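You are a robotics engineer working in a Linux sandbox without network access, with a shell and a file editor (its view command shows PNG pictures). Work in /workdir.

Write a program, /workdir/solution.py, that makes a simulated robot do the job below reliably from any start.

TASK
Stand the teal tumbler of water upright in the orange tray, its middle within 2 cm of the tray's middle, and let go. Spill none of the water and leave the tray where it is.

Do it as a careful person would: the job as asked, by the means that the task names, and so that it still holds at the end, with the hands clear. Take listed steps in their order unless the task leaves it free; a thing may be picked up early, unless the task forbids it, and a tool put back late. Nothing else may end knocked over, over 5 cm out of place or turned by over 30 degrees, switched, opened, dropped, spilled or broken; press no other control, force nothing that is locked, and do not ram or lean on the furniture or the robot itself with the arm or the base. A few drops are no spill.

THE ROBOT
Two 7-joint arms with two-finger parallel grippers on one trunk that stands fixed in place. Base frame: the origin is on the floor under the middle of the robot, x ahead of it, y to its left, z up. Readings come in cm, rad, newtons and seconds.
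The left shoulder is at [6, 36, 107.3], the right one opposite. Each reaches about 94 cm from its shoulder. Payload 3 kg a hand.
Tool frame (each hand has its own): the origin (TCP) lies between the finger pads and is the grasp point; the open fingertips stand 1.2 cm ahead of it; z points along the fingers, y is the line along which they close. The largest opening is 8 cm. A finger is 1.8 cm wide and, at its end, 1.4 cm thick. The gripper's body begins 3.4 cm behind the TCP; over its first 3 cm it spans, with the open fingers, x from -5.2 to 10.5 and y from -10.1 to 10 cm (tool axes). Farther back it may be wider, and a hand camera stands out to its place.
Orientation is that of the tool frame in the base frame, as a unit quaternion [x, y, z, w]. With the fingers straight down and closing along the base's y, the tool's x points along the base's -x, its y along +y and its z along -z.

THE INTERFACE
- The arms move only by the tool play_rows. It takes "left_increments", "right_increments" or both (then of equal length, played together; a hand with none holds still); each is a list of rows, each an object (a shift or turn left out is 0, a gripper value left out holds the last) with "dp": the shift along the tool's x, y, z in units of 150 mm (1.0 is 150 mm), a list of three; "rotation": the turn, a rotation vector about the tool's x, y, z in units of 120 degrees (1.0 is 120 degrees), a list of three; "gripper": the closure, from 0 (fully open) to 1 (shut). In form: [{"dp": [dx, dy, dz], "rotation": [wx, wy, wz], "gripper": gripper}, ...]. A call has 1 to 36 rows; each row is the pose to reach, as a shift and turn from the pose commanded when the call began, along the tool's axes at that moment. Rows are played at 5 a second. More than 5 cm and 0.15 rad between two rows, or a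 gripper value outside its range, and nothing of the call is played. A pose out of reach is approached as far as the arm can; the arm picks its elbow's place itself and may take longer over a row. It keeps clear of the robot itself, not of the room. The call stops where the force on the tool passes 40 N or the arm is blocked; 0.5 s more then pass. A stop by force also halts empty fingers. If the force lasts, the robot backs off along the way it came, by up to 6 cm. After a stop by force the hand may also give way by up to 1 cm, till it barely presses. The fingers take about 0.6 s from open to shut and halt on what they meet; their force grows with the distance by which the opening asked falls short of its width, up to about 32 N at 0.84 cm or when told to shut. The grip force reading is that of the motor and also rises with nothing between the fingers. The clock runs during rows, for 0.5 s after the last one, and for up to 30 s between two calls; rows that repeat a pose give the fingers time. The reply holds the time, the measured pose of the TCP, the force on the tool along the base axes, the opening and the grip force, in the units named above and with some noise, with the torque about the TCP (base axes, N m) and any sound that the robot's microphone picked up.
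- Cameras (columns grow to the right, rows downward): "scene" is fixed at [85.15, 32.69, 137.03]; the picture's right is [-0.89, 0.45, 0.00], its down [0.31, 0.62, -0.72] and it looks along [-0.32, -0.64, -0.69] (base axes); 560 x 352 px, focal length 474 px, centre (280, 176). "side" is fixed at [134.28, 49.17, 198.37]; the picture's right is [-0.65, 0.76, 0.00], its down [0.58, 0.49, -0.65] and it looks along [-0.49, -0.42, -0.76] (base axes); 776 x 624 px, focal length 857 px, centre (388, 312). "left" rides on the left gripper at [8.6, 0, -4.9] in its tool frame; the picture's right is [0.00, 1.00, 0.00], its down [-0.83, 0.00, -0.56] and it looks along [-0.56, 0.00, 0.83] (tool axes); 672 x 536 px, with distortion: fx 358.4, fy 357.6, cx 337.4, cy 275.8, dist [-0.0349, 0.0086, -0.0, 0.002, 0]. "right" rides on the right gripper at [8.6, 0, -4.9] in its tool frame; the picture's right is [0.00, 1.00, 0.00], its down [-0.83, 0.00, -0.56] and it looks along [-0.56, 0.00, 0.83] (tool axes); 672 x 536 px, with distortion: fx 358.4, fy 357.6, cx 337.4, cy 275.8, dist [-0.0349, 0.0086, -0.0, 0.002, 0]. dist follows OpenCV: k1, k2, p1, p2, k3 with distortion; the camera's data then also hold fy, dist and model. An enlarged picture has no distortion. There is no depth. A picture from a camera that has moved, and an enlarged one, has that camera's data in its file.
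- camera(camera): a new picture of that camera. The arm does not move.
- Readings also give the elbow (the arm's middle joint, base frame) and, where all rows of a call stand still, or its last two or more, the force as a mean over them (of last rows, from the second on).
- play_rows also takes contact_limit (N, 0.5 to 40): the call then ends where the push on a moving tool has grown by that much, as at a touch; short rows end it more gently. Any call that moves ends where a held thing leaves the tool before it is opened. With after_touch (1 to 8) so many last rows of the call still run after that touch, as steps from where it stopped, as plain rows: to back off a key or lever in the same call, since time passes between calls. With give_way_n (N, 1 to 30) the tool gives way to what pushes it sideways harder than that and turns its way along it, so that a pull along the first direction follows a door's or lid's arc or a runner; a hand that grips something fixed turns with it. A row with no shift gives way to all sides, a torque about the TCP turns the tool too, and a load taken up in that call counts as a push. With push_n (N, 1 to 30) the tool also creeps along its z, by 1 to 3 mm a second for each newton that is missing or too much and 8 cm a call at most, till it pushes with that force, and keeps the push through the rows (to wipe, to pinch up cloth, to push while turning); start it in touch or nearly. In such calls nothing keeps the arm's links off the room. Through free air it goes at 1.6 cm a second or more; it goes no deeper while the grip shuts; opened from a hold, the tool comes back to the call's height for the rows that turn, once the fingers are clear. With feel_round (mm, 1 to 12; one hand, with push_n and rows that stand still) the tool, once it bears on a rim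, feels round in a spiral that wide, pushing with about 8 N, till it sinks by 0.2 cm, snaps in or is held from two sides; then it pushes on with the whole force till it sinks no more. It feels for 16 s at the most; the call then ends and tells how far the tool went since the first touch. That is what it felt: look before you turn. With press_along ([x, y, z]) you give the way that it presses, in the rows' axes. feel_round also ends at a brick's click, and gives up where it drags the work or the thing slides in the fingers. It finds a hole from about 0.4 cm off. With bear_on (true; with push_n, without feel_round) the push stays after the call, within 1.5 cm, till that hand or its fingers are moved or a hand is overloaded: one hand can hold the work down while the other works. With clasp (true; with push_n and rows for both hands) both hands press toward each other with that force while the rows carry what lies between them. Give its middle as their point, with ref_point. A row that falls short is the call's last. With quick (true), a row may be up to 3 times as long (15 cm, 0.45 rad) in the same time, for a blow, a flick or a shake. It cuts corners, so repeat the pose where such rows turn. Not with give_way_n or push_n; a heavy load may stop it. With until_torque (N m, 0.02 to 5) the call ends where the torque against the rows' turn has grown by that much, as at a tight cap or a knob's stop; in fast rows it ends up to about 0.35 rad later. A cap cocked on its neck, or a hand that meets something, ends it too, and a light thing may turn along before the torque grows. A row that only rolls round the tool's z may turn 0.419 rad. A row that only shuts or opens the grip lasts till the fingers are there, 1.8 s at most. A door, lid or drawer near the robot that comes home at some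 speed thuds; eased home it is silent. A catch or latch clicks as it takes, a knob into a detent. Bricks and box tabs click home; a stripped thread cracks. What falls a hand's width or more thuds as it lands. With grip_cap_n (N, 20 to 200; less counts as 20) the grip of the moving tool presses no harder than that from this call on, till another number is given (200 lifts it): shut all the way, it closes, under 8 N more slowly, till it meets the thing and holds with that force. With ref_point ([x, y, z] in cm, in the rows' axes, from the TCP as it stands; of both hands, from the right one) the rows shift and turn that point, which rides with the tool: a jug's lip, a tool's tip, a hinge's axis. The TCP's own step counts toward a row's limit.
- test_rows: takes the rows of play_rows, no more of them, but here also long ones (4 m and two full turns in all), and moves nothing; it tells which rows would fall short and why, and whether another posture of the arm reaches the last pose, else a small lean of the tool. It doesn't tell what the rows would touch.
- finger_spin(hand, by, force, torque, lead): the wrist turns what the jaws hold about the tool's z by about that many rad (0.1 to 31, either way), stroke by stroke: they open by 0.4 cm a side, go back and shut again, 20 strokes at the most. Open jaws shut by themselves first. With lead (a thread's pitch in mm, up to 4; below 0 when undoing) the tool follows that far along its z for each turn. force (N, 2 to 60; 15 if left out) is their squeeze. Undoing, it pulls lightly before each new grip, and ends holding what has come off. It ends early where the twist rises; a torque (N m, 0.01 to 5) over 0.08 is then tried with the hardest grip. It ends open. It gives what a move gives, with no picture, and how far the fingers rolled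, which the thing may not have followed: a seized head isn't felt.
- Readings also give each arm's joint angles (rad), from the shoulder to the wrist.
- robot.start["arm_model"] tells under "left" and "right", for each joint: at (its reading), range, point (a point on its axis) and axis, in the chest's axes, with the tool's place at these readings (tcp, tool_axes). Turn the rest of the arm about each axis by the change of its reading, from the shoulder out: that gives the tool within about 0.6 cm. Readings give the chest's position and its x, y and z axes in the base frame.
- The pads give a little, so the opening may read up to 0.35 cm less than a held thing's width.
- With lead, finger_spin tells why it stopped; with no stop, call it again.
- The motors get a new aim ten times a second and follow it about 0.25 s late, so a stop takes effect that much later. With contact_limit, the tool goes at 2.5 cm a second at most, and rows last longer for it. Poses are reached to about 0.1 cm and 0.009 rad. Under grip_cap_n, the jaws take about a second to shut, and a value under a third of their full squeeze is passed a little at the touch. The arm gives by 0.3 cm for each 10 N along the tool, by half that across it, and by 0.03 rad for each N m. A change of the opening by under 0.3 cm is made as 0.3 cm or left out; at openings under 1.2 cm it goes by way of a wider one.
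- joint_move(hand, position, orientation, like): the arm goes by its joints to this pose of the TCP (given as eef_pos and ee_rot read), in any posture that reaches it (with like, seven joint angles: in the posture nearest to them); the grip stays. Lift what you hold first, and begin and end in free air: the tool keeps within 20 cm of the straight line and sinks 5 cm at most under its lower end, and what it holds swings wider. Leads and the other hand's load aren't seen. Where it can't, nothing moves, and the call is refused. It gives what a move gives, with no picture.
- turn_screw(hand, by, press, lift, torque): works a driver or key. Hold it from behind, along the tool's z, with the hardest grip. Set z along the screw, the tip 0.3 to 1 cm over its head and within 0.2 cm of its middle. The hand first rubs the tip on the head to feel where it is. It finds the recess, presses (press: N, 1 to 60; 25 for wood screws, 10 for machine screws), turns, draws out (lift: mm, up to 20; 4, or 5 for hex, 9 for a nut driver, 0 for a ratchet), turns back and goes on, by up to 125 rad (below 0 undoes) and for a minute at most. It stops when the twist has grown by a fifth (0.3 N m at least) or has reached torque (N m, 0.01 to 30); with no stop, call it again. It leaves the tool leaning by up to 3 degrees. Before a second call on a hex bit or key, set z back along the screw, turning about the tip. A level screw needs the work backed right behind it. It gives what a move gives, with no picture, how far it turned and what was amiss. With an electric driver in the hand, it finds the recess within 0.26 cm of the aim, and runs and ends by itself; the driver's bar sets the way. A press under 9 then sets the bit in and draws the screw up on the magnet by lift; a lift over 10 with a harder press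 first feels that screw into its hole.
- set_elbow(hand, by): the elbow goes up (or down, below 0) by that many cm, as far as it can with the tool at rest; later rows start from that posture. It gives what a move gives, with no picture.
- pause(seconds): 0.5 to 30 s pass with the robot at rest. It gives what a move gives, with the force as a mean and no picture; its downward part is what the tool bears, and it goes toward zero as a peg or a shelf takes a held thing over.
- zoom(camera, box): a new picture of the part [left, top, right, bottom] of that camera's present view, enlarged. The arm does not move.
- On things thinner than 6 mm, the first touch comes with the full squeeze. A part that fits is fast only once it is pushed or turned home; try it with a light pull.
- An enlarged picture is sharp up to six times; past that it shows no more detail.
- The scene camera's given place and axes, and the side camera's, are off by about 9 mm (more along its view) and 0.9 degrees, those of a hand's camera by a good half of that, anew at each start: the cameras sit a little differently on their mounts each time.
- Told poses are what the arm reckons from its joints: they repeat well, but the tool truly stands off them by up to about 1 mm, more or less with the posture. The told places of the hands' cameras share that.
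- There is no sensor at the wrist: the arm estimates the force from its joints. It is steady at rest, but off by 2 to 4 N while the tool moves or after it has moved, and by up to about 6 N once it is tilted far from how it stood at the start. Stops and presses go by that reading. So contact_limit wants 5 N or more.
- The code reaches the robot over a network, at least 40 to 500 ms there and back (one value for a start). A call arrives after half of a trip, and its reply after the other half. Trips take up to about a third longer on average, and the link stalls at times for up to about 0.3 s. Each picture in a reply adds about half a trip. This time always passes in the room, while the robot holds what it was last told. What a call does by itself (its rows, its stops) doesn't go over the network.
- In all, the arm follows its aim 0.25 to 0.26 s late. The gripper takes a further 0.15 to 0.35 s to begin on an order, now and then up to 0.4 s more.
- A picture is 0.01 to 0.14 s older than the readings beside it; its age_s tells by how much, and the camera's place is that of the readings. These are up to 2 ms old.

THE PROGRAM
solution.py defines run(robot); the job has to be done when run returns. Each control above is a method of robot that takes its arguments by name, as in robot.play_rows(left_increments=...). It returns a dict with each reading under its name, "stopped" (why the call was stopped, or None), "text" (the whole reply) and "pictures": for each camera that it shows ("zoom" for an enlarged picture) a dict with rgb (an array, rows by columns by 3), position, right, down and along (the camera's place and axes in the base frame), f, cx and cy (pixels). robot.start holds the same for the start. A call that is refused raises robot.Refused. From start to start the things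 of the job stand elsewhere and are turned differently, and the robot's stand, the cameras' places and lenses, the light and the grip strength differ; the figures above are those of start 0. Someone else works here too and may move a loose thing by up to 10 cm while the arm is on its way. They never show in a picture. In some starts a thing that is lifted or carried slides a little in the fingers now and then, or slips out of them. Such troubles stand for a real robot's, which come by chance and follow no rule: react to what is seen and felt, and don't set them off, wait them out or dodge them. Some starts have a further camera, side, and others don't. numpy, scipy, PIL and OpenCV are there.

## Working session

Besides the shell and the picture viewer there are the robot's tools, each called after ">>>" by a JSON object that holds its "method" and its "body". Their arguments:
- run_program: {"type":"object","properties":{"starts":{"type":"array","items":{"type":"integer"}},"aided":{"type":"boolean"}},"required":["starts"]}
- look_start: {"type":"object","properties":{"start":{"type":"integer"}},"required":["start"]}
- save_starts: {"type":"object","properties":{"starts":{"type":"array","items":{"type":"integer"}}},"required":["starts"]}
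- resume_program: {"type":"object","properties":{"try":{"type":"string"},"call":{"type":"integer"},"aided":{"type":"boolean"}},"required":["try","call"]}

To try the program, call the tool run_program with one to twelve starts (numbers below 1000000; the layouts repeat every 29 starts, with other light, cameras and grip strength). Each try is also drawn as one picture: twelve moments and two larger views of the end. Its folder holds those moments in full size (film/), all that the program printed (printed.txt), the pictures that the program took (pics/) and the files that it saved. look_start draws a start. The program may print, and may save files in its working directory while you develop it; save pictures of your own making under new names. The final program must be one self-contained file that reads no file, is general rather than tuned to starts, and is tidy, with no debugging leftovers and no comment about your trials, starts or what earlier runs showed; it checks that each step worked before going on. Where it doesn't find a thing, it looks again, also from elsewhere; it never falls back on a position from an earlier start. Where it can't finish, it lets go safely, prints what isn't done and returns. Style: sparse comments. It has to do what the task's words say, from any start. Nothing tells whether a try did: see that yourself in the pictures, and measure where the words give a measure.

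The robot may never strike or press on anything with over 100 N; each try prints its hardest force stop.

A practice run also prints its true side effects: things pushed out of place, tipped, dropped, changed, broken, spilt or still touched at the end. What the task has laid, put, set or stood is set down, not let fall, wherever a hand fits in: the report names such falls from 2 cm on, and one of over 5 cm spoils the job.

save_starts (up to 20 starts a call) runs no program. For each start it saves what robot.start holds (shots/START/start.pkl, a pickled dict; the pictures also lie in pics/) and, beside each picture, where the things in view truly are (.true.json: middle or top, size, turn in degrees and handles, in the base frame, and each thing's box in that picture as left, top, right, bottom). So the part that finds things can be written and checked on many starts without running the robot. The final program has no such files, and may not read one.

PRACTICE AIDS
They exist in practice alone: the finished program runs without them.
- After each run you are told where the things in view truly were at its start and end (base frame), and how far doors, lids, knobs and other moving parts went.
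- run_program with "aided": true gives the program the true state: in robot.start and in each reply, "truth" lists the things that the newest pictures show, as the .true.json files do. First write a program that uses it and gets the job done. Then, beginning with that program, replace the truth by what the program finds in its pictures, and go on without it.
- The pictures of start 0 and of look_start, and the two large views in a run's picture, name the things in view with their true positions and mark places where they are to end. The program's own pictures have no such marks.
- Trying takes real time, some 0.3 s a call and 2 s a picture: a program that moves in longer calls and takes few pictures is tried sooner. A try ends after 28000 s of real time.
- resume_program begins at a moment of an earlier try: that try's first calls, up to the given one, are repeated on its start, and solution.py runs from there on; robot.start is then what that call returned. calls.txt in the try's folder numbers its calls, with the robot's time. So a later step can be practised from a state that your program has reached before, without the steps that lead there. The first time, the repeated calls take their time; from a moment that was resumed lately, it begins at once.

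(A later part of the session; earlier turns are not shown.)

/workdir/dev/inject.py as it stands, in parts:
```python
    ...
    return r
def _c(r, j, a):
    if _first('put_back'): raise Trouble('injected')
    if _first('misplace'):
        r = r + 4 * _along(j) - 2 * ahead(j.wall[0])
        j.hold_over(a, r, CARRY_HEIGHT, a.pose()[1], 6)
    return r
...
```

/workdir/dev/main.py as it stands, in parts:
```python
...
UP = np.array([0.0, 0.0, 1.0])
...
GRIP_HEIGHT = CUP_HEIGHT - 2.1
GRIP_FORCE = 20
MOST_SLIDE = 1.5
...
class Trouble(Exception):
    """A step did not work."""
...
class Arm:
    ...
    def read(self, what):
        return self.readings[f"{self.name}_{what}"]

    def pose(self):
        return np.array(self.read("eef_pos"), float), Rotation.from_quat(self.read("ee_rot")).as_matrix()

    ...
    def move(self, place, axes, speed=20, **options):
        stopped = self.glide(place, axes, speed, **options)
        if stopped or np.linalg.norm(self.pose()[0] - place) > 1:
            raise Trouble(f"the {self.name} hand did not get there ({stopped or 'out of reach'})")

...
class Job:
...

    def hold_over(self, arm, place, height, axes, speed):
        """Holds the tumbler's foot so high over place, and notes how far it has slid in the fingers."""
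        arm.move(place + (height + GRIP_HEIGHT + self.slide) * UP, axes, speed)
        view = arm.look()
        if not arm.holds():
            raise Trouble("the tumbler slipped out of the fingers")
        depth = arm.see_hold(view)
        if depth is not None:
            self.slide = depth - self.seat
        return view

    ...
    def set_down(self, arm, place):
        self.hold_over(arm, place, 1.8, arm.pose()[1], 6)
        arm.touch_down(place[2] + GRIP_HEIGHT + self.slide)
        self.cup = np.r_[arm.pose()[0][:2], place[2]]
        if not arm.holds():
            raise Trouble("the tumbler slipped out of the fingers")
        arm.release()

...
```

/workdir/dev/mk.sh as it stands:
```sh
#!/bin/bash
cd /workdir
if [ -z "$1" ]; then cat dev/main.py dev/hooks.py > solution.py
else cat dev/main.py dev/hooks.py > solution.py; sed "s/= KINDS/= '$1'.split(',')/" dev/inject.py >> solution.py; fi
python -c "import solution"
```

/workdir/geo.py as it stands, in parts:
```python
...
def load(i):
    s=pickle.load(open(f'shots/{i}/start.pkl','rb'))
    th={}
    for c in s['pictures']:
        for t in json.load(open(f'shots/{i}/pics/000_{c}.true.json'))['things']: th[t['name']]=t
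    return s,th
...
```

>>> {"method": "run_program", "body": {"starts": [0,11,19,4]}}

```text
start 0: the program ran to its end; ended at 374 s after 243 calls; force stops 0; side effects: none; picture: runs/009_start0/film.png
truly, at the start (base frame, cm): teal tumbler middle [65.4, -31.3, 70.1], turned -23.0 degrees; tray top [80.8, -9.7, 65.5], turned -136.0 degrees; flush knob middle [69.8, -31.3, 104.4], slid to -0.0 (shut 0.0, open 0.8); orange tray middle [80.8, -9.7, 68.0], turned -136.0 degrees
truly, at the end (base frame, cm): teal tumbler middle [80.7, -9.7, 70.5], turned -34.0 degrees; tray top [80.8, -9.7, 65.5], turned -136.0 degrees; orange tray middle [80.8, -9.7, 68.0], turned -136.0 degrees; flush knob middle [69.8, -31.3, 104.4], slid to -0.0 (shut 0.0, open 0.8); hand spray lever middle [82.5, 0.7, 47.3], turned to -0.0 degrees (shut 0.0, open 8.0); angle valve knob middle [75.7, -0.4, 45.9], turned to 0.0 degrees (shut 0.0, open 90.0); chrome hand spray middle [80.5, 2.6, 45.1], turned -135.0 degrees
truly, parts that move: flush knob slides from 0 (shut) to 8 (open) mm: -0 at the start, -0 to -0 on the way, -0 at the end; angle valve knob turns from 0 (shut) to 90 (open) degrees: 0 at the start, 0 to 0 on the way, 0 at the end; hand spray lever turns from 0 (shut) to 8 (open) degrees: -0 at the start, -0 to -0 on the way, -0 at the end; toilet seat turns from 0 (shut) to 96 (open) degrees: -0 at the start, -0 to -0 on the way, -0 at the end; toilet lid turns from 0 (shut) to 98 (open) degrees: -0 at the start, -0 to -0 on the way, -0 at the end
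Setback: the tumbler has moved
Setback: the right hand did not get there (stopped in row 7 (right hand): the held thing left the tool; the commanded pose is now the measured one)
Setback: injected
Setback: the right hand did not get there (stopped in row 7 (right hand): the held thing left the tool; the commanded pose is now the measured one)
Setback: injected
Done: the tumbler stands in the middle of the tray.

start 11: the program ran to its end; ended at 329 s after 176 calls; force stops 0; side effects: none; picture: runs/009_start11/film.png
truly, at the start (base frame, cm): teal tumbler middle [70.6, -12.6, 70.1], turned -37.0 degrees; tray top [66.7, 33.2, 65.5], turned 91.0 degrees; washer lid middle [42.2, -68.0, 62.4], turned to -0.0 degrees (shut 0.0, open 104.0); orange tray middle [66.7, 33.2, 68.0], turned 91.0 degrees; flush knob middle [76.5, 12.2, 104.4], slid to -0.0 (shut 0.0, open 0.8); wash timer middle [70.1, -64.2, 64.1], turned to 0.0 degrees (shut 0.0, open 270.0); drain dial middle [70.1, -80.0, 64.1], turned to 0.0 degrees (shut 0.0, open 60.0); washer inlet knob middle [73.2, -43.5, 100.0], turned to 0.0 degrees (shut 0.0, open 90.0); inlet hose middle [73.7, -41.5, 60.9]
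truly, at the end (base frame, cm): teal tumbler middle [66.7, 33.1, 70.5], turned -37.0 degrees; tray top [66.7, 33.2, 65.5], turned 91.0 degrees; orange tray middle [66.7, 33.2, 68.0], turned 91.0 degrees; washer inlet knob middle [73.2, -43.5, 100.0], turned to 0.0 degrees (shut 0.0, open 90.0); flush knob middle [76.5, 12.2, 104.4], slid to -0.0 (shut 0.0, open 0.8); angle valve knob middle [58.9, 38.2, 45.9], turned to 0.0 degrees (shut 0.0, open 90.0); hand spray lever middle [62.9, 43.8, 47.3], turned to -0.0 degrees (shut 0.0, open 8.0); chrome hand spray middle [60.1, 43.8, 45.1], turned -90.0 degrees
truly, parts that move: washer lid turns from 0 (shut) to 104 (open) degrees: -0 at the start, -0 to -0 on the way, -0 at the end; flush knob slides from 0 (shut) to 8 (open) mm: -0 at the start, -0 to -0 on the way, -0 at the end; wash timer turns from 0 (shut) to 270 (open) degrees: 0 at the start, 0 to 0 on the way, 0 at the end; drain dial turns from 0 (shut) to 60 (open) degrees: 0 at the start, 0 to 0 on the way, 0 at the end; washer inlet knob turns from 0 (shut) to 90 (open) degrees: 0 at the start, 0 to 0 on the way, 0 at the end; angle valve knob turns from 0 (shut) to 90 (open) degrees: 0 at the start, 0 to 0 on the way, 0 at the end; hand spray lever turns from 0 (shut) to 8 (open) degrees: -0 at the start, -0 to -0 on the way, -0 at the end; toilet lid turns from 0 (shut) to 98 (open) degrees: -0 at the start, -0 to -0 on the way, -0 at the end
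Setback: the tumbler has moved
Setback: injected
Setback: injected
Done: the tumbler stands in the middle of the tray.

start 19: the program ran to its end; ended at 382 s after 269 calls; force stops 0; side effects: spilled 10 ml or g; something was spilt; picture: runs/009_start19/film.png
truly, at the start (base frame, cm): teal tumbler middle [54.2, -36.8, 70.1], turned 76.0 degrees; tray top [80.8, -9.7, 65.5], turned -136.0 degrees; flush knob middle [69.8, -31.3, 104.4], slid to -0.0 (shut 0.0, open 0.8); orange tray middle [80.8, -9.7, 68.0], turned -136.0 degrees
truly, at the end (base frame, cm): teal tumbler middle [80.7, -9.6, 70.5], turned 79.0 degrees; tray top [80.8, -9.7, 65.5], turned -136.0 degrees; orange tray middle [80.8, -9.7, 68.0], turned -136.0 degrees; flush knob middle [69.8, -31.3, 104.4], slid to -0.0 (shut 0.0, open 0.8); hand spray lever middle [82.5, 0.7, 47.3], turned to -0.0 degrees (shut 0.0, open 8.0); angle valve knob middle [75.7, -0.4, 45.9], turned to 0.0 degrees (shut 0.0, open 90.0); chrome hand spray middle [80.5, 2.6, 45.1], turned -135.0 degrees
truly, parts that move: flush knob slides from 0 (shut) to 8 (open) mm: -0 at the start, -0 to -0 on the way, -0 at the end; toilet lid turns from 0 (shut) to 98 (open) degrees: -0 at the start, -0 to -0 on the way, -0 at the end; toilet seat turns from 0 (shut) to 96 (open) degrees: -0 at the start, -0 to -0 on the way, -0 at the end; angle valve knob turns from 0 (shut) to 90 (open) degrees: 0 at the start, 0 to 0 on the way, 0 at the end; hand spray lever turns from 0 (shut) to 8 (open) degrees: -0 at the start, -0 to -0 on the way, -0 at the end
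Setback: the tumbler has moved
Setback: injected
Setback: the right hand did not get there (stopped in row 9 (right hand): the held thing left the tool; the commanded pose is now the measured one)
Setback: the right hand did not get there (stopped in row 7 (right hand): the held thing left the tool; the commanded pose is now the measured one)
Setback: injected
Setback: the tumbler was not seen standing still and upright
Done: the tumbler stands in the middle of the tray.

start 4: the program ran to its end; ended at 414 s after 247 calls; force stops 1, the hardest at 45 N; side effects: none; picture: runs/009_start4/film.png
truly, at the start (base frame, cm): teal tumbler middle [75.7, -13.4, 70.1], turned -115.0 degrees; tray top [69.0, 30.2, 65.5], turned -91.0 degrees; washer lid middle [42.2, -73.0, 62.4], turned to -0.0 degrees (shut 0.0, open 104.0); washer inlet knob middle [73.2, -48.5, 100.0], turned to 0.0 degrees (shut 0.0, open 90.0); wash timer middle [70.1, -69.2, 64.1], turned to 0.0 degrees (shut 0.0, open 270.0); orange tray middle [69.0, 30.2, 68.0], turned -91.0 degrees; flush knob middle [76.5, 7.2, 104.4], slid to -0.0 (shut 0.0, open 0.8); drain dial middle [70.1, -85.0, 64.1], turned to 0.0 degrees (shut 0.0, open 60.0); inlet hose middle [73.7, -46.5, 60.9]
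truly, at the end (base frame, cm): teal tumbler middle [69.0, 30.2, 70.5], turned -110.0 degrees; tray top [69.0, 30.3, 65.5], turned -91.0 degrees; orange tray middle [69.0, 30.3, 68.0], turned -91.0 degrees; washer inlet knob middle [73.2, -48.5, 100.0], turned to 0.0 degrees (shut 0.0, open 90.0); flush knob middle [76.5, 7.2, 104.4], slid to -0.0 (shut 0.0, open 0.8); hand spray lever middle [62.9, 38.8, 47.3], turned to -0.0 degrees (shut 0.0, open 8.0); angle valve knob middle [58.9, 33.2, 45.9], turned to 0.0 degrees (shut 0.0, open 90.0); chrome hand spray middle [60.1, 38.8, 45.1], turned -90.0 degrees
truly, parts that move: washer lid turns from 0 (shut) to 104 (open) degrees: -0 at the start, -0 to -0 on the way, -0 at the end; washer inlet knob turns from 0 (shut) to 90 (open) degrees: 0 at the start, 0 to 0 on the way, 0 at the end; wash timer turns from 0 (shut) to 270 (open) degrees: 0 at the start, 0 to 0 on the way, 0 at the end; flush knob slides from 0 (shut) to 8 (open) mm: -0 at the start, -0 to -0 on the way, -0 at the end; drain dial turns from 0 (shut) to 60 (open) degrees: 0 at the start, 0 to 0 on the way, 0 at the end; angle valve knob turns from 0 (shut) to 90 (open) degrees: 0 at the start, 0 to 0 on the way, 0 at the end; hand spray lever turns from 0 (shut) to 8 (open) degrees: -0 at the start, -0 to -0 on the way, -0 at the end; toilet lid turns from 0 (shut) to 98 (open) degrees: -0 at the start, -0 to -0 on the way, -0 at the end
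Setback: the tumbler has moved
Setback: injected
Setback: the right hand did not get there (stopped in row 8 (right hand): the force on the tool passed its limit at 45 N (the readings are from after the stop); the commanded pose is now the measured one)
Setback: injected
Done: the tumbler stands in the middle of the tray.
```

```bash
cd /workdir; for s in 0 19 4; do echo "== $s"; grep -v -e measure_cup -e update_tray -e ' plan ' -e see_hold runs/009_start$s/trace.txt | cut -c1-150; done
```

```text
== 0
[0] survey cup [ 65.93 -31.23  64.29] tray [81.22 -9.16 64.62 45.23] wall [-45.35  75.5 ]
*** inject cup_survey
[16] inspect right cup [ 65.39 -31.36  65.19] room 6.6 tray [80.88 -9.82 65.2  45.33] wall [-44.85  75.12] mount [ 0.2   0.2   0.02  0.12 -0.29  0.67]
*** inject cup_inspect
[19] grasp TROUBLE the tumbler has moved
[21] recover [ 62.89 -23.18  80.21]
[26] survey cup [ 65.31 -31.37  65.28] tray [80.14 -9.19 65.35 46.86] wall [-44.85  75.12]
[38] inspect right cup [ 65.43 -31.33  65.19] room 6.5 tray [80.72 -9.63 65.19 45.03] wall [-45.35  74.73] mount [ 0.26  0.5   0.09 -0.55 -0.27  0.58]
   hold [0.03 0.   7.62 0.04]
[53] grasp [ 65.42 -31.34  65.19]
   call 54 stopped: stopped in row 7 (right hand): the held thing left the tool; the commanded pose is now the
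[54] lift TROUBLE the right hand did not get there (stopped in row 7 (right hand): the held thing left the tool; the commanded pose is now the measure
[57] recover [ 64.39 -30.23  80.13]
[62] survey cup [ 65.65 -31.8   65.4 ] tray [80.27 -9.33 65.2  48.27] wall [-45.35  74.73]
[74] inspect right cup [ 65.73 -31.9   65.27] room 6.0 tray [80.58 -9.63 65.26 45.36] wall [-44.85  75.07] mount [ 0.31  0.4   0.18 -0.31 -0.19  0.66]
   hold [ 0.1  -0.03  7.86 -0.18]
[89] grasp [ 65.76 -31.87  65.27]
   hold [ 0.11 -0.03  7.89 -0.21]
[92] lift slide 0.03
   hold [ 0.11 -0.04  7.88 -0.37]
[95] carry 
*** inject put_back
   hold [ 0.11 -0.04  7.88 -0.44]
   hold [ 0.11 -0.03  7.88 -0.84]
   hold [ 0.11 -0.03  7.87 -0.75]
   call 106 stopped: stopped in row 23 (right hand): the force on the tool changed by as much as was asked; the
[106] touch_down height over level 0.01
[108] set_down [ 65.76 -31.87  65.27] -> [ 65.81 -31.81  65.27] slide 0.01
[109] recover [ 59.62 -25.84  80.24]
[114] survey cup [ 65.9  -31.75  65.3 ] tray [80.25 -9.12 65.37 46.12] wall [-44.85  75.07]
[126] inspect right cup [ 65.78 -31.8   65.29] room 5.9 tray [80.56 -9.65 65.28 45.16] wall [-44.85  74.92] mount [ 0.25  0.39  0.11 -0.35 -0.16  0.61
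   hold [ 0.04 -0.07  7.8  -0.16]
[141] grasp [ 65.81 -31.77  65.29]
   call 142 stopped: stopped in row 7 (right hand): the held thing left the tool; the commanded pose is now the
[142] lift TROUBLE the right hand did not get there (stopped in row 7 (right hand): the held thing left the tool; the commanded pose is now the measur
[145] recover [ 64.71 -30.69  80.26]
[150] survey cup [ 66.67 -32.22  65.36] tray [80.31 -9.43 65.1  48.  ] wall [-44.85  74.92]
[162] inspect right cup [ 66.75 -32.21  65.35] room 5.0 tray [80.55 -9.6  65.34 45.34] wall [-44.85  75.03] mount [ 0.23  0.36  0.12 -0.18 -0.29  0.76
   hold [ 0.04 -0.04  7.86 -0.48]
[177] grasp [ 66.73 -32.22  65.35]
   hold [ 0.04 -0.05  7.88 -0.42]
[180] lift slide 0.03
   hold [ 0.05 -0.06  7.89 -0.44]
[183] carry 
*** inject misplace
   hold [ 0.05 -0.06  7.88 -0.38]
   hold [ 0.06 -0.07  7.9  -0.41]
   call 190 stopped: stopped in row 25 (right hand): the force on the tool changed by as much as was asked; the
[190] touch_down height over level -0.11
[192] set_down [81.95 -5.36 65.74] -> [81.94 -5.35 65.74] slide 0.04
[195] check False [81.93 -5.37 65.73] off 4.60
*** inject in_tray
[196] recover [72.07  4.53 87.72]
[201] survey cup [82.82 -6.16 64.66] tray [80.99 -9.86 64.86 45.01] wall [-44.85  75.03]
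[213] inspect right cup [82.   -5.36 65.59] room 13.4 tray [80.82 -9.79 65.18 44.57] wall [-45.85  74.32] mount [ 0.32  0.36  0.11 -0.37 -0.11  0.76]
   hold [-0.06  0.1   7.66 -0.04]
[228] grasp [82.01 -5.34 65.59]
   hold [-0.04  0.08  7.75  0.13]
[231] lift slide 0.09
   hold [-0.02  0.11  7.78 -0.03]
[234] carry 
   hold [-0.02  0.11  7.79  0.04]
   call 238 stopped: stopped in row 26 (right hand): the force on the tool changed by as much as was asked; the
[238] touch_down height over level -0.12
[240] set_down [80.82 -9.79 65.58] -> [80.76 -9.85 65.58] slide 0.13
[243] check True [80.73 -9.77 65.59] off 0.08
clock 373.7
== 19
[0] survey cup [ 53.68 -36.98  65.2 ] tray [ 80.29 -10.41  65.49  45.68] wall [-45.48  74.27]
*** inject cup_survey
[15] inspect right cup [ 54.12 -36.76  65.24] room 10.6 tray [81.06 -9.64 65.25 44.87] wall [-44.98  74.85] mount [ 0.5   0.26 -1.02  0.28  0.08  0.06
*** inject cup_inspect
[18] grasp TROUBLE the tumbler has moved
[20] recover [ 51.66 -28.57  80.26]
[25] survey cup [ 54.13 -36.7   65.44] tray [81.11 -9.1  65.93 42.37] wall [-44.98  74.85]
[37] inspect right cup [ 54.14 -36.82  65.04] room 10.8 tray [81.04 -9.68 65.04 45.08] wall [-45.48  75.03] mount [ 0.6   0.   -0.9   0.53  0.39 -0.09
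   hold [-0.09  0.13  7.69 -0.53]
[52] grasp [ 54.2  -36.76  65.04]
   hold [-0.09  0.12  7.76 -0.75]
[55] lift slide 0.07
   hold [-0.08  0.11  7.74 -0.7 ]
[58] carry 
*** inject put_back
   hold [-0.08  0.1   7.75 -0.73]
   hold [-0.07  0.07  7.7   0.03]
   hold [-0.08  0.07  7.68  0.2 ]
   call 69 stopped: stopped in row 24 (right hand): the force on the tool changed by as much as was asked; the
[69] touch_down height over level 0.06
[71] set_down [ 54.2  -36.76  65.04] -> [ 54.19 -36.81  65.04] slide -0.01
[72] recover [ 48.3  -30.64  80.  ]
[77] survey cup [ 54.03 -36.82  65.39] tray [80.7  -9.46 66.26 45.87] wall [-45.48  75.03]
[89] inspect right cup [ 54.09 -36.89  65.09] room 10.8 tray [80.89 -9.59 65.09 45.19] wall [-44.98  75.15] mount [ 0.56  0.07 -0.95  0.44  0.28 -0.  
   hold [-0.08  0.1   7.69 -0.36]
[104] grasp [ 54.14 -36.83  65.09]
   call 105 stopped: stopped in row 9 (right hand): the held thing left the tool; the commanded pose is now the
[105] lift TROUBLE the right hand did not get there (stopped in row 9 (right hand): the held thing left the tool; the commanded pose is now the measur
[107] recover [ 54.02 -36.87  80.83]
[112] survey cup [ 53.17 -37.77  65.4 ] tray [80.74 -9.44 66.24 45.54] wall [-44.98  75.15]
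[124] inspect right cup [ 53.23 -37.87  65.19] room 10.7 tray [81.03 -9.63 65.19 45.05] wall [-44.98  75.12] mount [ 0.51  0.19 -1.03  0.33  0.17  0.0
   hold [-0.05  0.01  7.66 -0.26]
[139] grasp [ 53.24 -37.86  65.19]
   call 140 stopped: stopped in row 7 (right hand): the held thing left the tool; the commanded pose is now the
[140] lift TROUBLE the right hand did not get there (stopped in row 7 (right hand): the held thing left the tool; the commanded pose is now the measur
[143] recover [ 52.14 -36.88  80.17]
[148] survey cup [ 55.3  -36.33  65.48] tray [80.76 -9.38 66.27 45.61] wall [-44.98  75.12]
[160] inspect right cup [ 55.34 -36.47  65.09] room 10.0 tray [81.07 -9.6  65.09 45.15] wall [-45.48  74.84] mount [ 0.54  0.05 -0.97  0.46  0.18 -0.0
   hold [-0.12  0.12  7.68 -0.62]
[175] grasp [ 55.37 -36.44  65.09]
   hold [-0.11  0.1   7.76 -0.62]
[178] lift slide 0.07
   hold [-0.1   0.1   7.74 -0.9 ]
[181] carry 
*** inject misplace
   hold [-0.11  0.11  7.73 -0.87]
   hold [-0.08  0.08  7.91 -1.6 ]
   call 189 stopped: stopped in row 14 (right hand): the force on the tool changed by as much as was asked; the
[189] touch_down height over level -0.26
[191] set_down [82.52 -5.37 65.49] -> [81.87 -5.37 65.49] slide 0.23
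[194] check False [81.87 -5.37 65.49] off 4.31
*** inject in_tray
[195] recover [72.06  4.59 87.47]
[207] survey cup [79.54 -7.41 66.47] tray [80.37 -9.8  66.06 44.77] wall [-45.48  74.84]
[220] inspect TROUBLE the tumbler was not seen standing still and upright
[222] recover [75.    1.28 81.48]
[227] survey cup [83.47 -7.18 65.12] tray [80.81 -9.65 65.21 45.5 ] wall [-45.48  74.84]
[239] inspect right cup [81.97 -5.37 65.48] room 13.2 tray [80.74 -9.66 65.09 44.73] wall [-44.98  74.94] mount [ 0.6   0.11 -0.81  0.26  0.17  0.3 ]
   hold [-0.02  0.13  7.73 -0.08]
[254] grasp [81.99 -5.33 65.48]
   hold [-0.01  0.12  7.79 -0.1 ]
[257] lift slide 0.07
   hold [ 0.02  0.11  7.79 -0.19]
[260] carry 
   hold [ 0.03  0.11  7.82 -0.14]
   call 264 stopped: stopped in row 27 (right hand): the force on the tool changed by as much as was asked; the
[264] touch_down height over level -0.10
[266] set_down [80.74 -9.66 65.49] -> [80.75 -9.66 65.49] slide 0.09
[269] check True [80.78 -9.56 65.5 ] off 0.03
clock 381.8
== 4
[0] survey cup [ 76.   -13.79  64.78] tray [69.22 30.56 64.9  88.76] wall [ 0.59 77.68]
*** inject cup_survey
[15] inspect left cup [ 75.74 -13.41  65.24] room 4.2 tray [68.45 30.15 65.24 91.62] wall [ 0.09 79.95] mount [-0.28  0.09  0.06 -0.23  0.23  0.21]
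*** inject cup_inspect
[18] grasp TROUBLE the tumbler has moved
[20] recover [68.2  -9.39 80.21]
[32] survey cup [ 75.62 -13.49  64.61] tray [69.55 29.78 64.33 88.63] wall [ 0.09 79.95]
[45] inspect right cup [ 75.77 -13.38  65.08] room 4.1 tray [69.55 29.78 65.08 88.63] wall [ 0.09 79.85] mount [ 0.15  0.1   0.66  0.52 -0.15 -0.29]
   hold [-0.06  0.04  7.91 -0.77]
[60] grasp [ 75.77 -13.4   65.08]
   hold [-0.06  0.04  7.94 -0.84]
[63] lift slide 0.02
   hold [-0.05  0.05  7.93 -0.76]
[66] carry 
*** inject put_back
   hold [-0.05  0.05  7.95 -0.84]
   hold [-0.05  0.03  7.91 -0.44]
   hold [-0.05  0.03  7.93 -0.67]
   call 77 stopped: stopped in row 26 (right hand): the force on the tool changed by as much as was asked; the
[77] touch_down height over level -0.03
[79] set_down [ 75.77 -13.4   65.08] -> [ 75.77 -13.32  65.08] slide 0.02
[80] recover [ 67.33 -13.31  80.1 ]
[85] survey cup [ 75.86 -13.32  65.02] tray [69.44 30.11 65.   90.2 ] wall [ 0.09 79.85]
[97] inspect right cup [ 75.61 -13.32  65.34] room 4.3 tray [69.44 30.11 65.34 90.2 ] wall [ 0.09 79.89] mount [ 0.1   0.51  0.43 -0.08 -0.23 -0.42]
   hold [ 0.13 -0.02  7.84 -0.25]
[112] grasp [ 75.61 -13.35  65.34]
   hold [ 0.13 -0.02  7.88 -0.39]
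[115] lift slide 0.04
   hold [ 0.14 -0.03  7.87 -0.47]
[118] carry 
*** inject misplace
   hold [ 0.15 -0.03  7.9  -0.47]
   call 122 stopped: stopped in row 8 (right hand): the force on the tool passed its limit at 45 N (the reading
[122] set_down TROUBLE the right hand did not get there (stopped in row 8 (right hand): the force on the tool passed its limit at 45 N (the readings a
   hold None
   hold None
   hold [-0.05  0.02  6.83  7.63]
   call 133 stopped: stopped in row 23 (right hand): the force on the tool changed by as much as was asked; the
   call 134 stopped: stopped in row 7 (right hand): the force on the tool changed by as much as was asked; the 
[134] touch_down height over level 0.66
[136] set_down [ 75.61 -13.35  65.34] -> [ 75.64 -13.3   65.34] slide -1.01
[137] recover [ 67.11 -13.36  80.37]
[142] survey cup [ 75.69 -13.03  65.24] tray [69.44 30.14 65.01 90.21] wall [ 0.09 79.89]
[154] inspect right cup [ 75.47 -13.06  65.31] room 4.4 tray [69.44 30.14 65.31 90.21] wall [ 0.09 79.89] mount [ 0.08  0.43  0.46  0.05 -0.14 -0.41]
   hold [ 0.03 -0.04  7.84 -0.4 ]
[169] grasp [ 75.47 -13.07  65.31]
   hold [ 0.04 -0.04  7.88 -0.32]
[172] lift slide 0.03
   hold [ 0.04 -0.03  7.89 -0.95]
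[175] carry 
   hold [ 0.04 -0.03  7.89 -0.95]
   call 179 stopped: stopped in row 27 (right hand): the force on the tool changed by as much as was asked; the
[179] touch_down height over level -0.05
[181] set_down [71.87  9.67 65.31] -> [71.92  9.74 65.31] slide 0.05
[196] inspect left cup [71.9   9.66 65.19] room 8.1 tray [69.02 30.17 65.2  89.46] wall [-0.41 79.95] mount [-0.69  0.18 -0.09 -0.4  -0.35  0.04]
   hold [-0.1  -0.21  7.8  -0.5 ]
[211] grasp [71.9   9.57 65.19]
   hold [-0.1  -0.21  7.72  0.28]
[214] lift slide -0.08
   hold [-0.04 -0.19  7.79 -0.27]
[217] carry 
   hold [-0.04 -0.19  7.83 -0.24]
   call 221 stopped: stopped in row 25 (left hand): the force on the tool changed by as much as was asked; the 
[221] touch_down height over level -0.00
[223] set_down [69.02 30.17 65.6 ] -> [69.05 30.14 65.6 ] slide 0.04
[226] check True [69.21 30.02 65.63] off 0.32
*** inject in_tray
[227] recover [55.05 30.26 87.59]
[232] survey cup [70.19 30.06 64.89] tray [69.01 30.16 65.12 89.34] wall [-0.41 79.95]
[244] inspect left cup [68.98 30.12 65.71] room 10.7 tray [68.94 30.29 65.3  89.95] wall [ 0.09 79.68] mount [-0.48  0.43 -0.2  -1.03 -0.07  0.21]
[247] check True [68.99 30.09 65.72] off 0.19
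clock 413.0
```

```bash
cd /workdir; python - <<'E'
s=open('dev/main.py').read()
def rep(a,b):
    global s
    assert s.count(a)==1,(s.count(a),a)
    s=s.replace(a,b)
rep("GRIP_FORCE = 20","GRIP_FORCE = 40")
rep("def hold_over(self, arm, place, height, axes, speed):","def hold_over(self, arm, place, height, axes, speed, **options):")
rep("arm.move(place + (height + GRIP_HEIGHT + self.slide) * UP, axes, speed)","arm.move(place + (height + GRIP_HEIGHT + self.slide) * UP, axes, speed, **options)")
rep("self.hold_over(arm, place, 1.8, arm.pose()[1], 6)","self.hold_over(arm, place, 1.8, arm.pose()[1], 6, contact_limit=12)")
open('dev/main.py','w').write(s)
h=open('dev/inject.py').read()
h=h.replace("def _c(r, j, a):\n","_n = [0]\nATTEMPTS = 16\ndef _c(r, j, a):\n    _n[0] += 1\n    if 'again' in _ACTIVE and _n[0] < 5: raise Trouble('again')\n")
open('dev/inject.py','w').write(h)
E
dev/mk.sh again
```

```text
(no output)
```

>>> {"method": "run_program", "body": {"starts": [0,19,26]}}

```text
start 0: the program ran to its end; ended at 486 s after 297 calls; force stops 0; side effects: spilled 7 ml or g; something was spilt; picture: runs/010_start0/film.png
truly, at the start (base frame, cm): teal tumbler middle [65.4, -31.3, 70.1], turned -23.0 degrees; tray top [80.8, -9.7, 65.5], turned -136.0 degrees; flush knob middle [69.8, -31.3, 104.4], slid to -0.0 (shut 0.0, open 0.8); orange tray middle [80.8, -9.7, 68.0], turned -136.0 degrees
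truly, at the end (base frame, cm): teal tumbler middle [80.8, -9.6, 70.5], turned -21.0 degrees; tray top [80.8, -9.7, 65.5], turned -136.0 degrees; orange tray middle [80.8, -9.7, 68.0], turned -136.0 degrees; flush knob middle [69.8, -31.3, 104.4], slid to -0.0 (shut 0.0, open 0.8); hand spray lever middle [82.5, 0.7, 47.3], turned to -0.0 degrees (shut 0.0, open 8.0); angle valve knob middle [75.7, -0.4, 45.9], turned to 0.0 degrees (shut 0.0, open 90.0); chrome hand spray middle [80.5, 2.6, 45.1], turned -135.0 degrees
truly, parts that move: flush knob slides from 0 (shut) to 8 (open) mm: -0 at the start, -0 to -0 on the way, -0 at the end; angle valve knob turns from 0 (shut) to 90 (open) degrees: 0 at the start, 0 to 0 on the way, 0 at the end; toilet seat turns from 0 (shut) to 96 (open) degrees: -0 at the start, -0 to -0 on the way, -0 at the end; toilet lid turns from 0 (shut) to 98 (open) degrees: -0 at the start, -0 to -0 on the way, -0 at the end; hand spray lever turns from 0 (shut) to 8 (open) degrees: -0 at the start, -0 to -0 on the way, -0 at the end
Setback: again
Setback: again
Setback: again
Setback: again
Setback: the right hand did not get there (stopped in row 9 (right hand): the held thing left the tool; the commanded pose is now the measured one)
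Done: the tumbler stands in the middle of the tray.

start 19: the program ran to its end; ended at 503 s after 333 calls; force stops 0; side effects: spilled 8 ml or g; something was spilt; picture: runs/010_start19/film.png
truly, at the start (base frame, cm): teal tumbler middle [54.2, -36.8, 70.1], turned 76.0 degrees; tray top [80.8, -9.7, 65.5], turned -136.0 degrees; flush knob middle [69.8, -31.3, 104.4], slid to -0.0 (shut 0.0, open 0.8); orange tray middle [80.8, -9.7, 68.0], turned -136.0 degrees
truly, at the end (base frame, cm): teal tumbler middle [81.2, -9.6, 70.5], turned 86.0 degrees; tray top [80.8, -9.7, 65.5], turned -136.0 degrees; orange tray middle [80.8, -9.7, 68.0], turned -136.0 degrees; flush knob middle [69.8, -31.3, 104.4], slid to -0.0 (shut 0.0, open 0.8); hand spray lever middle [82.5, 0.7, 47.3], turned to -0.0 degrees (shut 0.0, open 8.0); angle valve knob middle [75.7, -0.4, 45.9], turned to 0.0 degrees (shut 0.0, open 90.0); chrome hand spray middle [80.5, 2.6, 45.1], turned -135.0 degrees
truly, parts that move: flush knob slides from 0 (shut) to 8 (open) mm: -0 at the start, -0 to -0 on the way, -0 at the end; toilet seat turns from 0 (shut) to 96 (open) degrees: -0 at the start, -0 to -0 on the way, -0 at the end; toilet lid turns from 0 (shut) to 98 (open) degrees: -0 at the start, -0 to -0 on the way, -0 at the end; angle valve knob turns from 0 (shut) to 90 (open) degrees: 0 at the start, 0 to 0 on the way, 0 at the end; hand spray lever turns from 0 (shut) to 8 (open) degrees: -0 at the start, -0 to -0 on the way, -0 at the end
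Setback: the right hand did not get there (stopped in row 9 (right hand): the held thing left the tool; the commanded pose is now the measured one)
Setback: again
Setback: again
Setback: the tumbler has moved
Setback: again
Setback: again
Done: the tumbler stands in the middle of the tray.

start 26: the program ran to its end; ended at 564 s after 336 calls; force stops 0; side effects: spilled 10 ml or g; something was spilt; picture: runs/010_start26/film.png
truly, at the start (base frame, cm): teal tumbler middle [56.5, -32.4, 70.1], turned -96.0 degrees; tray top [80.8, -9.7, 65.5], turned -136.0 degrees; flush knob middle [69.8, -31.3, 104.4], slid to -0.0 (shut 0.0, open 0.8); washer inlet knob middle [28.1, -68.4, 100.0], turned to 0.0 degrees (shut 0.0, open 90.0); orange tray middle [80.8, -9.7, 68.0], turned -136.0 degrees
truly, at the end (base frame, cm): teal tumbler middle [80.9, -9.7, 70.5], turned -100.0 degrees; tray top [80.8, -9.7, 65.5], turned -136.0 degrees; orange tray middle [80.8, -9.7, 68.0], turned -136.0 degrees; flush knob middle [69.8, -31.3, 104.4], slid to -0.0 (shut 0.0, open 0.8); hand spray lever middle [82.5, 0.7, 47.3], turned to -0.0 degrees (shut 0.0, open 8.0); angle valve knob middle [75.7, -0.4, 45.9], turned to 0.0 degrees (shut 0.0, open 90.0); chrome hand spray middle [80.5, 2.6, 45.1], turned -135.0 degrees
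truly, parts that move: flush knob slides from 0 (shut) to 8 (open) mm: -0 at the start, -0 to -0 on the way, -0 at the end; washer inlet knob turns from 0 (shut) to 90 (open) degrees: 0 at the start, 0 to 0 on the way, 0 at the end; toilet lid turns from 0 (shut) to 98 (open) degrees: -0 at the start, -0 to -0 on the way, -0 at the end; toilet seat turns from 0 (shut) to 96 (open) degrees: -0 at the start, -0 to -0 on the way, -0 at the end; angle valve knob turns from 0 (shut) to 90 (open) degrees: 0 at the start, 0 to 0 on the way, 0 at the end; hand spray lever turns from 0 (shut) to 8 (open) degrees: -0 at the start, -0 to -0 on the way, -0 at the end
Setback: the right hand did not get there (stopped in row 3 (right hand): the held thing left the tool; the commanded pose is now the measured one)
Setback: again
Setback: again
Setback: again
Setback: again
Setback: the right hand did not get there (stopped in row 13 (right hand): the held thing left the tool; the commanded pose is now the measured one)
Done: the tumbler stands in the middle of the tray.
```

```bash
cd /workdir; for s in 0 19 26; do echo "== $s"; grep -e 'left the tool;' -e ' lift ' -e 'grasp' -e survey runs/010_start$s/trace.txt | grep -v '   call' | cut -c1-75; grep see_hold runs/010_start$s/trace.txt | head -3; done; grep -B6 'has moved' runs/010_start19/trace.txt | cut -c1-170
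```

```text
== 0
[0] survey cup [ 65.9  -31.26  64.36] tray [81.11 -9.43 64.75 44.71] wall [
[31] grasp [ 65.38 -31.39  65.13]
[34] lift slide 0.02
[57] survey cup [ 65.27 -31.35  65.26] tray [80.56 -9.43 65.15 45.51] wall 
[84] grasp [ 65.31 -31.43  65.17]
[87] lift slide 0.03
[110] survey cup [ 65.5  -31.51  65.18] tray [80.55 -9.47 65.18 45.54] wall
[137] grasp [ 65.28 -31.41  65.21]
[140] lift slide 0.02
[163] survey cup [ 65.36 -31.6   65.21] tray [80.54 -9.47 65.13 45.8 ] wall
[190] grasp [ 65.22 -31.54  65.15]
[193] lift slide 0.07
[216] survey cup [ 65.2  -31.47  65.26] tray [80.55 -9.47 65.14 45.69] wall
[243] grasp [ 65.28 -31.56  65.18]
[246] lift slide 0.03
[247] carry TROUBLE the right hand did not get there (stopped in row 9 (rig
[255] survey cup [ 69.53 -29.31  65.33] tray [80.64 -9.63 65.21 45.05] wall
[282] grasp [ 69.58 -29.08  65.27]
[285] lift slide 0.02
[31] see_hold 7.73782311354703 w 7.06 F 32.0 at [ 65.43 -31.37  73.05]
[34] see_hold 7.753098098266463 w 7.06 F 31.8 at [ 65.41 -31.4   80.78]
[37] see_hold 7.6543131577577705 w 7.06 F 30.9 at [80.71 -9.75 81.32]
== 19
[0] survey cup [ 53.59 -36.99  65.08] tray [ 80.28 -10.36  65.34  46.3 ] wa
[29] grasp [ 54.09 -36.77  65.17]
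[30] lift TROUBLE the right hand did not get there (stopped in row 9 (right
[38] survey cup [ 52.26 -39.57  65.38] tray [ 80.23 -10.12  65.76  45.83] w
[65] grasp [ 52.46 -39.7   65.11]
[68] lift slide 0.06
[94] survey cup [ 52.31 -39.57  65.28] tray [ 79.9  -10.34  65.81  44.93] w
[121] grasp [ 52.57 -39.62  65.03]
[124] lift slide 0.06
[150] survey cup [ 52.41 -39.57  65.23] tray [ 79.89 -10.35  65.8   44.88] 
[174] grasp TROUBLE the tumbler has moved
[182] survey cup [ 52.44 -39.5   65.35] tray [80.44 -9.96 65.74 45.66] wall
[209] grasp [ 52.62 -39.65  65.08]
[212] lift slide 0.05
[235] survey cup [ 52.36 -39.59  65.23] tray [ 79.95 -10.3   65.68  44.83] 
[262] grasp [ 52.51 -39.57  65.18]
[265] lift slide 0.05
[288] survey cup [ 52.36 -39.53  65.32] tray [ 79.87 -10.37  65.8   44.91] 
[315] grasp [ 52.6  -39.61  65.08]
[318] lift slide 0.07
[29] see_hold 7.731649543399753 w 7.17 F 27.7 at [ 54.12 -36.75  73.11]
[65] see_hold 7.702348354558059 w 7.06 F 28.2 at [ 52.45 -39.68  73.  ]
[68] see_hold 7.761186838945166 w 7.06 F 28.0 at [ 52.48 -39.74  80.87]
== 26
[0] survey cup [ 56.64 -32.05  65.18] tray [80.54 -9.38 65.25 44.92] wall [
[31] grasp [ 56.43 -32.43  65.35]
[35] lift TROUBLE the right hand did not get there (stopped in row 3 (right
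[43] survey cup [ 55.59 -33.39  65.46] tray [81.12 -9.34 64.82 48.27] wall 
[70] grasp [ 55.66 -33.6   65.17]
[73] lift slide 0.11
[96] survey cup [ 55.76 -33.66  65.19] tray [80.91 -9.32 64.92 48.48] wall 
[123] grasp [ 55.67 -33.69  65.22]
[126] lift slide 0.06
[149] survey cup [ 55.68 -33.8   65.24] tray [80.88 -9.34 64.97 48.29] wall
[176] grasp [ 55.56 -33.74  65.23]
[179] lift slide 0.09
[202] survey cup [ 55.66 -33.92  65.25] tray [80.92 -9.31 64.96 48.29] wall
[229] grasp [ 55.62 -33.92  65.12]
[232] lift slide 0.12
[255] survey cup [ 55.66 -33.96  65.18] tray [80.89 -9.39 64.94 48.25] wall
[282] grasp [ 55.59 -33.94  65.17]
[285] lift slide 0.08
[286] carry TROUBLE the right hand did not get there (stopped in row 13 (ri
[294] survey cup [ 67.71 -24.29  65.24] tray [80.5  -9.5  65.27 45.56] wall
[321] grasp [ 67.85 -24.32  65.05]
[324] lift slide 0.04
[31] see_hold 7.732765200619995 w 7.03 F 44.1 at [ 56.41 -32.37  73.26]
[34] see_hold 9.002989714208669 w 7.16 F 43.8 at [ 56.45 -32.43  81.04]
[70] see_hold 7.790703330164125 w 7.0 F 44.1 at [ 55.69 -33.54  73.04]
[162] inspect right cup [ 52.58 -39.65  65.19] room 9.9 tray [ 84.98 -10.18  65.19  31.07] wall [-44.98  75.16] mount [ 0.57  0.09 -0.98  0.61  0.29  0.09]
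[162] plan right [ 84.98 -10.18  65.59] [  0.   -44.98] [  5.37 -24.98]
[165] measure_cup (array([-0.01,  0.03,  0.02]), np.float64(0.92))
[168] measure_cup (array([ 0.04, -0.03,  0.01]), np.float64(0.77))
[171] measure_cup (array([-0.06,  0.07,  0.12]), np.float64(0.83))
[174] measure_cup (array([-0.59,  0.39,  0.01]), np.float64(0.72))
[174] grasp TROUBLE the tumbler has moved
```

```bash
cd /workdir; sed -n 8,22p runs/010_start26/trace.txt | cut -c1-150; sed -n 28,37p runs/010_start26/calls.txt; python - <<'E'
import pickle,numpy as np,cv2
st,log=pickle.load(open('runs/010_start26/log.pkl','rb'))
for i in range(28,37):
    n,k,rep=log[i]
    print(i+1,n,{x:rep.get('right_'+x) for x in ('eef_pos','wrist_force','gripper_width','finger_force')})
ims=[log[i][2]['pictures']['right']['rgb'] for i in (30,33)]
cv2.imwrite('pics/slide26.png',np.hstack(ims)[...,::-1])
E
```

```text
[25] measure_cup (array([ 0.03, -0.04,  0.02]), np.float64(0.92))
[28] measure_cup (array([-0.05,  0.01,  0.01]), np.float64(0.73))
   hold [-0.04  0.03  7.73 -0.6 ]
[31] see_hold 7.732765200619995 w 7.03 F 44.1 at [ 56.41 -32.37  73.26]
[31] grasp [ 56.43 -32.43  65.35]
   hold [ 0.1  -0.14  9.    3.81]
[34] see_hold 9.002989714208669 w 7.16 F 43.8 at [ 56.45 -32.43  81.04]
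   call 35 stopped: stopped in row 3 (right hand): the held thing left the tool; the commanded pose is now the
[35] lift TROUBLE the right hand did not get there (stopped in row 3 (right hand): the held thing left the tool; the commanded pose is now the measure
[37] recover [ 56.49 -32.41  82.28]
[43] survey cup [ 55.59 -33.39  65.46] tray [81.12 -9.34 64.82 48.27] wall [-45.3   74.89]
[43] plan right [81.12 -9.34 65.22] [  0.  -45.3] [  1.85 -45.3 ]
[55] update_tray True [80.93 -9.47 65.17 46.22]
[55] inspect right cup [ 55.73 -33.53  65.17] room 11.9 tray [80.93 -9.47 65.17 46.22] wall [-45.3   74.95] mount [ 0.17 -0.34  0.3   0.56  0.08  0.2 
[55] plan right [80.93 -9.47 65.57] [  0.  -45.3] [  1.54 -45.3 ]
28 46.5 s camera
29 49.4 s play_rows
30 50.7 s pause
31 51.0 s camera
32 54.4 s play_rows
33 55.7 s pause
34 56.0 s camera
35 58.5 s play_rows
36 59.7 s pause
37 62.8 s play_rows
29 play_rows {'eef_pos': [56.41, -32.36, 73.26], 'wrist_force': [1.0, 0.4, -1.4], 'gripper_width': 7.03, 'finger_force': 43.6}
30 pause {'eef_pos': [56.41, -32.37, 73.26], 'wrist_force': [1.1, 0.4, -1.6], 'gripper_width': 7.03, 'finger_force': 44.1}
31 camera {'eef_pos': None, 'wrist_force': None, 'gripper_width': None, 'finger_force': None}
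32 play_rows {'eef_pos': [56.46, -32.43, 81.03], 'wrist_force': [1.7, -1.1, -2.1], 'gripper_width': 7.16, 'finger_force': 44.1}
33 pause {'eef_pos': [56.45, -32.43, 81.04], 'wrist_force': [1.5, -0.9, -1.9], 'gripper_width': 7.16, 'finger_force': 43.8}
34 camera {'eef_pos': None, 'wrist_force': None, 'gripper_width': None, 'finger_force': None}
35 play_rows {'eef_pos': [56.49, -32.4, 82.29], 'wrist_force': [1.5, 0.9, 0.2], 'gripper_width': 3.23, 'finger_force': 0.1}
36 pause {'eef_pos': [56.49, -32.4, 82.28], 'wrist_force': [1.3, 0.8, 0.5], 'gripper_width': 0.0, 'finger_force': 34.3}
37 play_rows {'eef_pos': [56.49, -32.41, 82.28], 'wrist_force': [1.2, 0.8, 0.4], 'gripper_width': 7.99, 'finger_force': 0.1}
```

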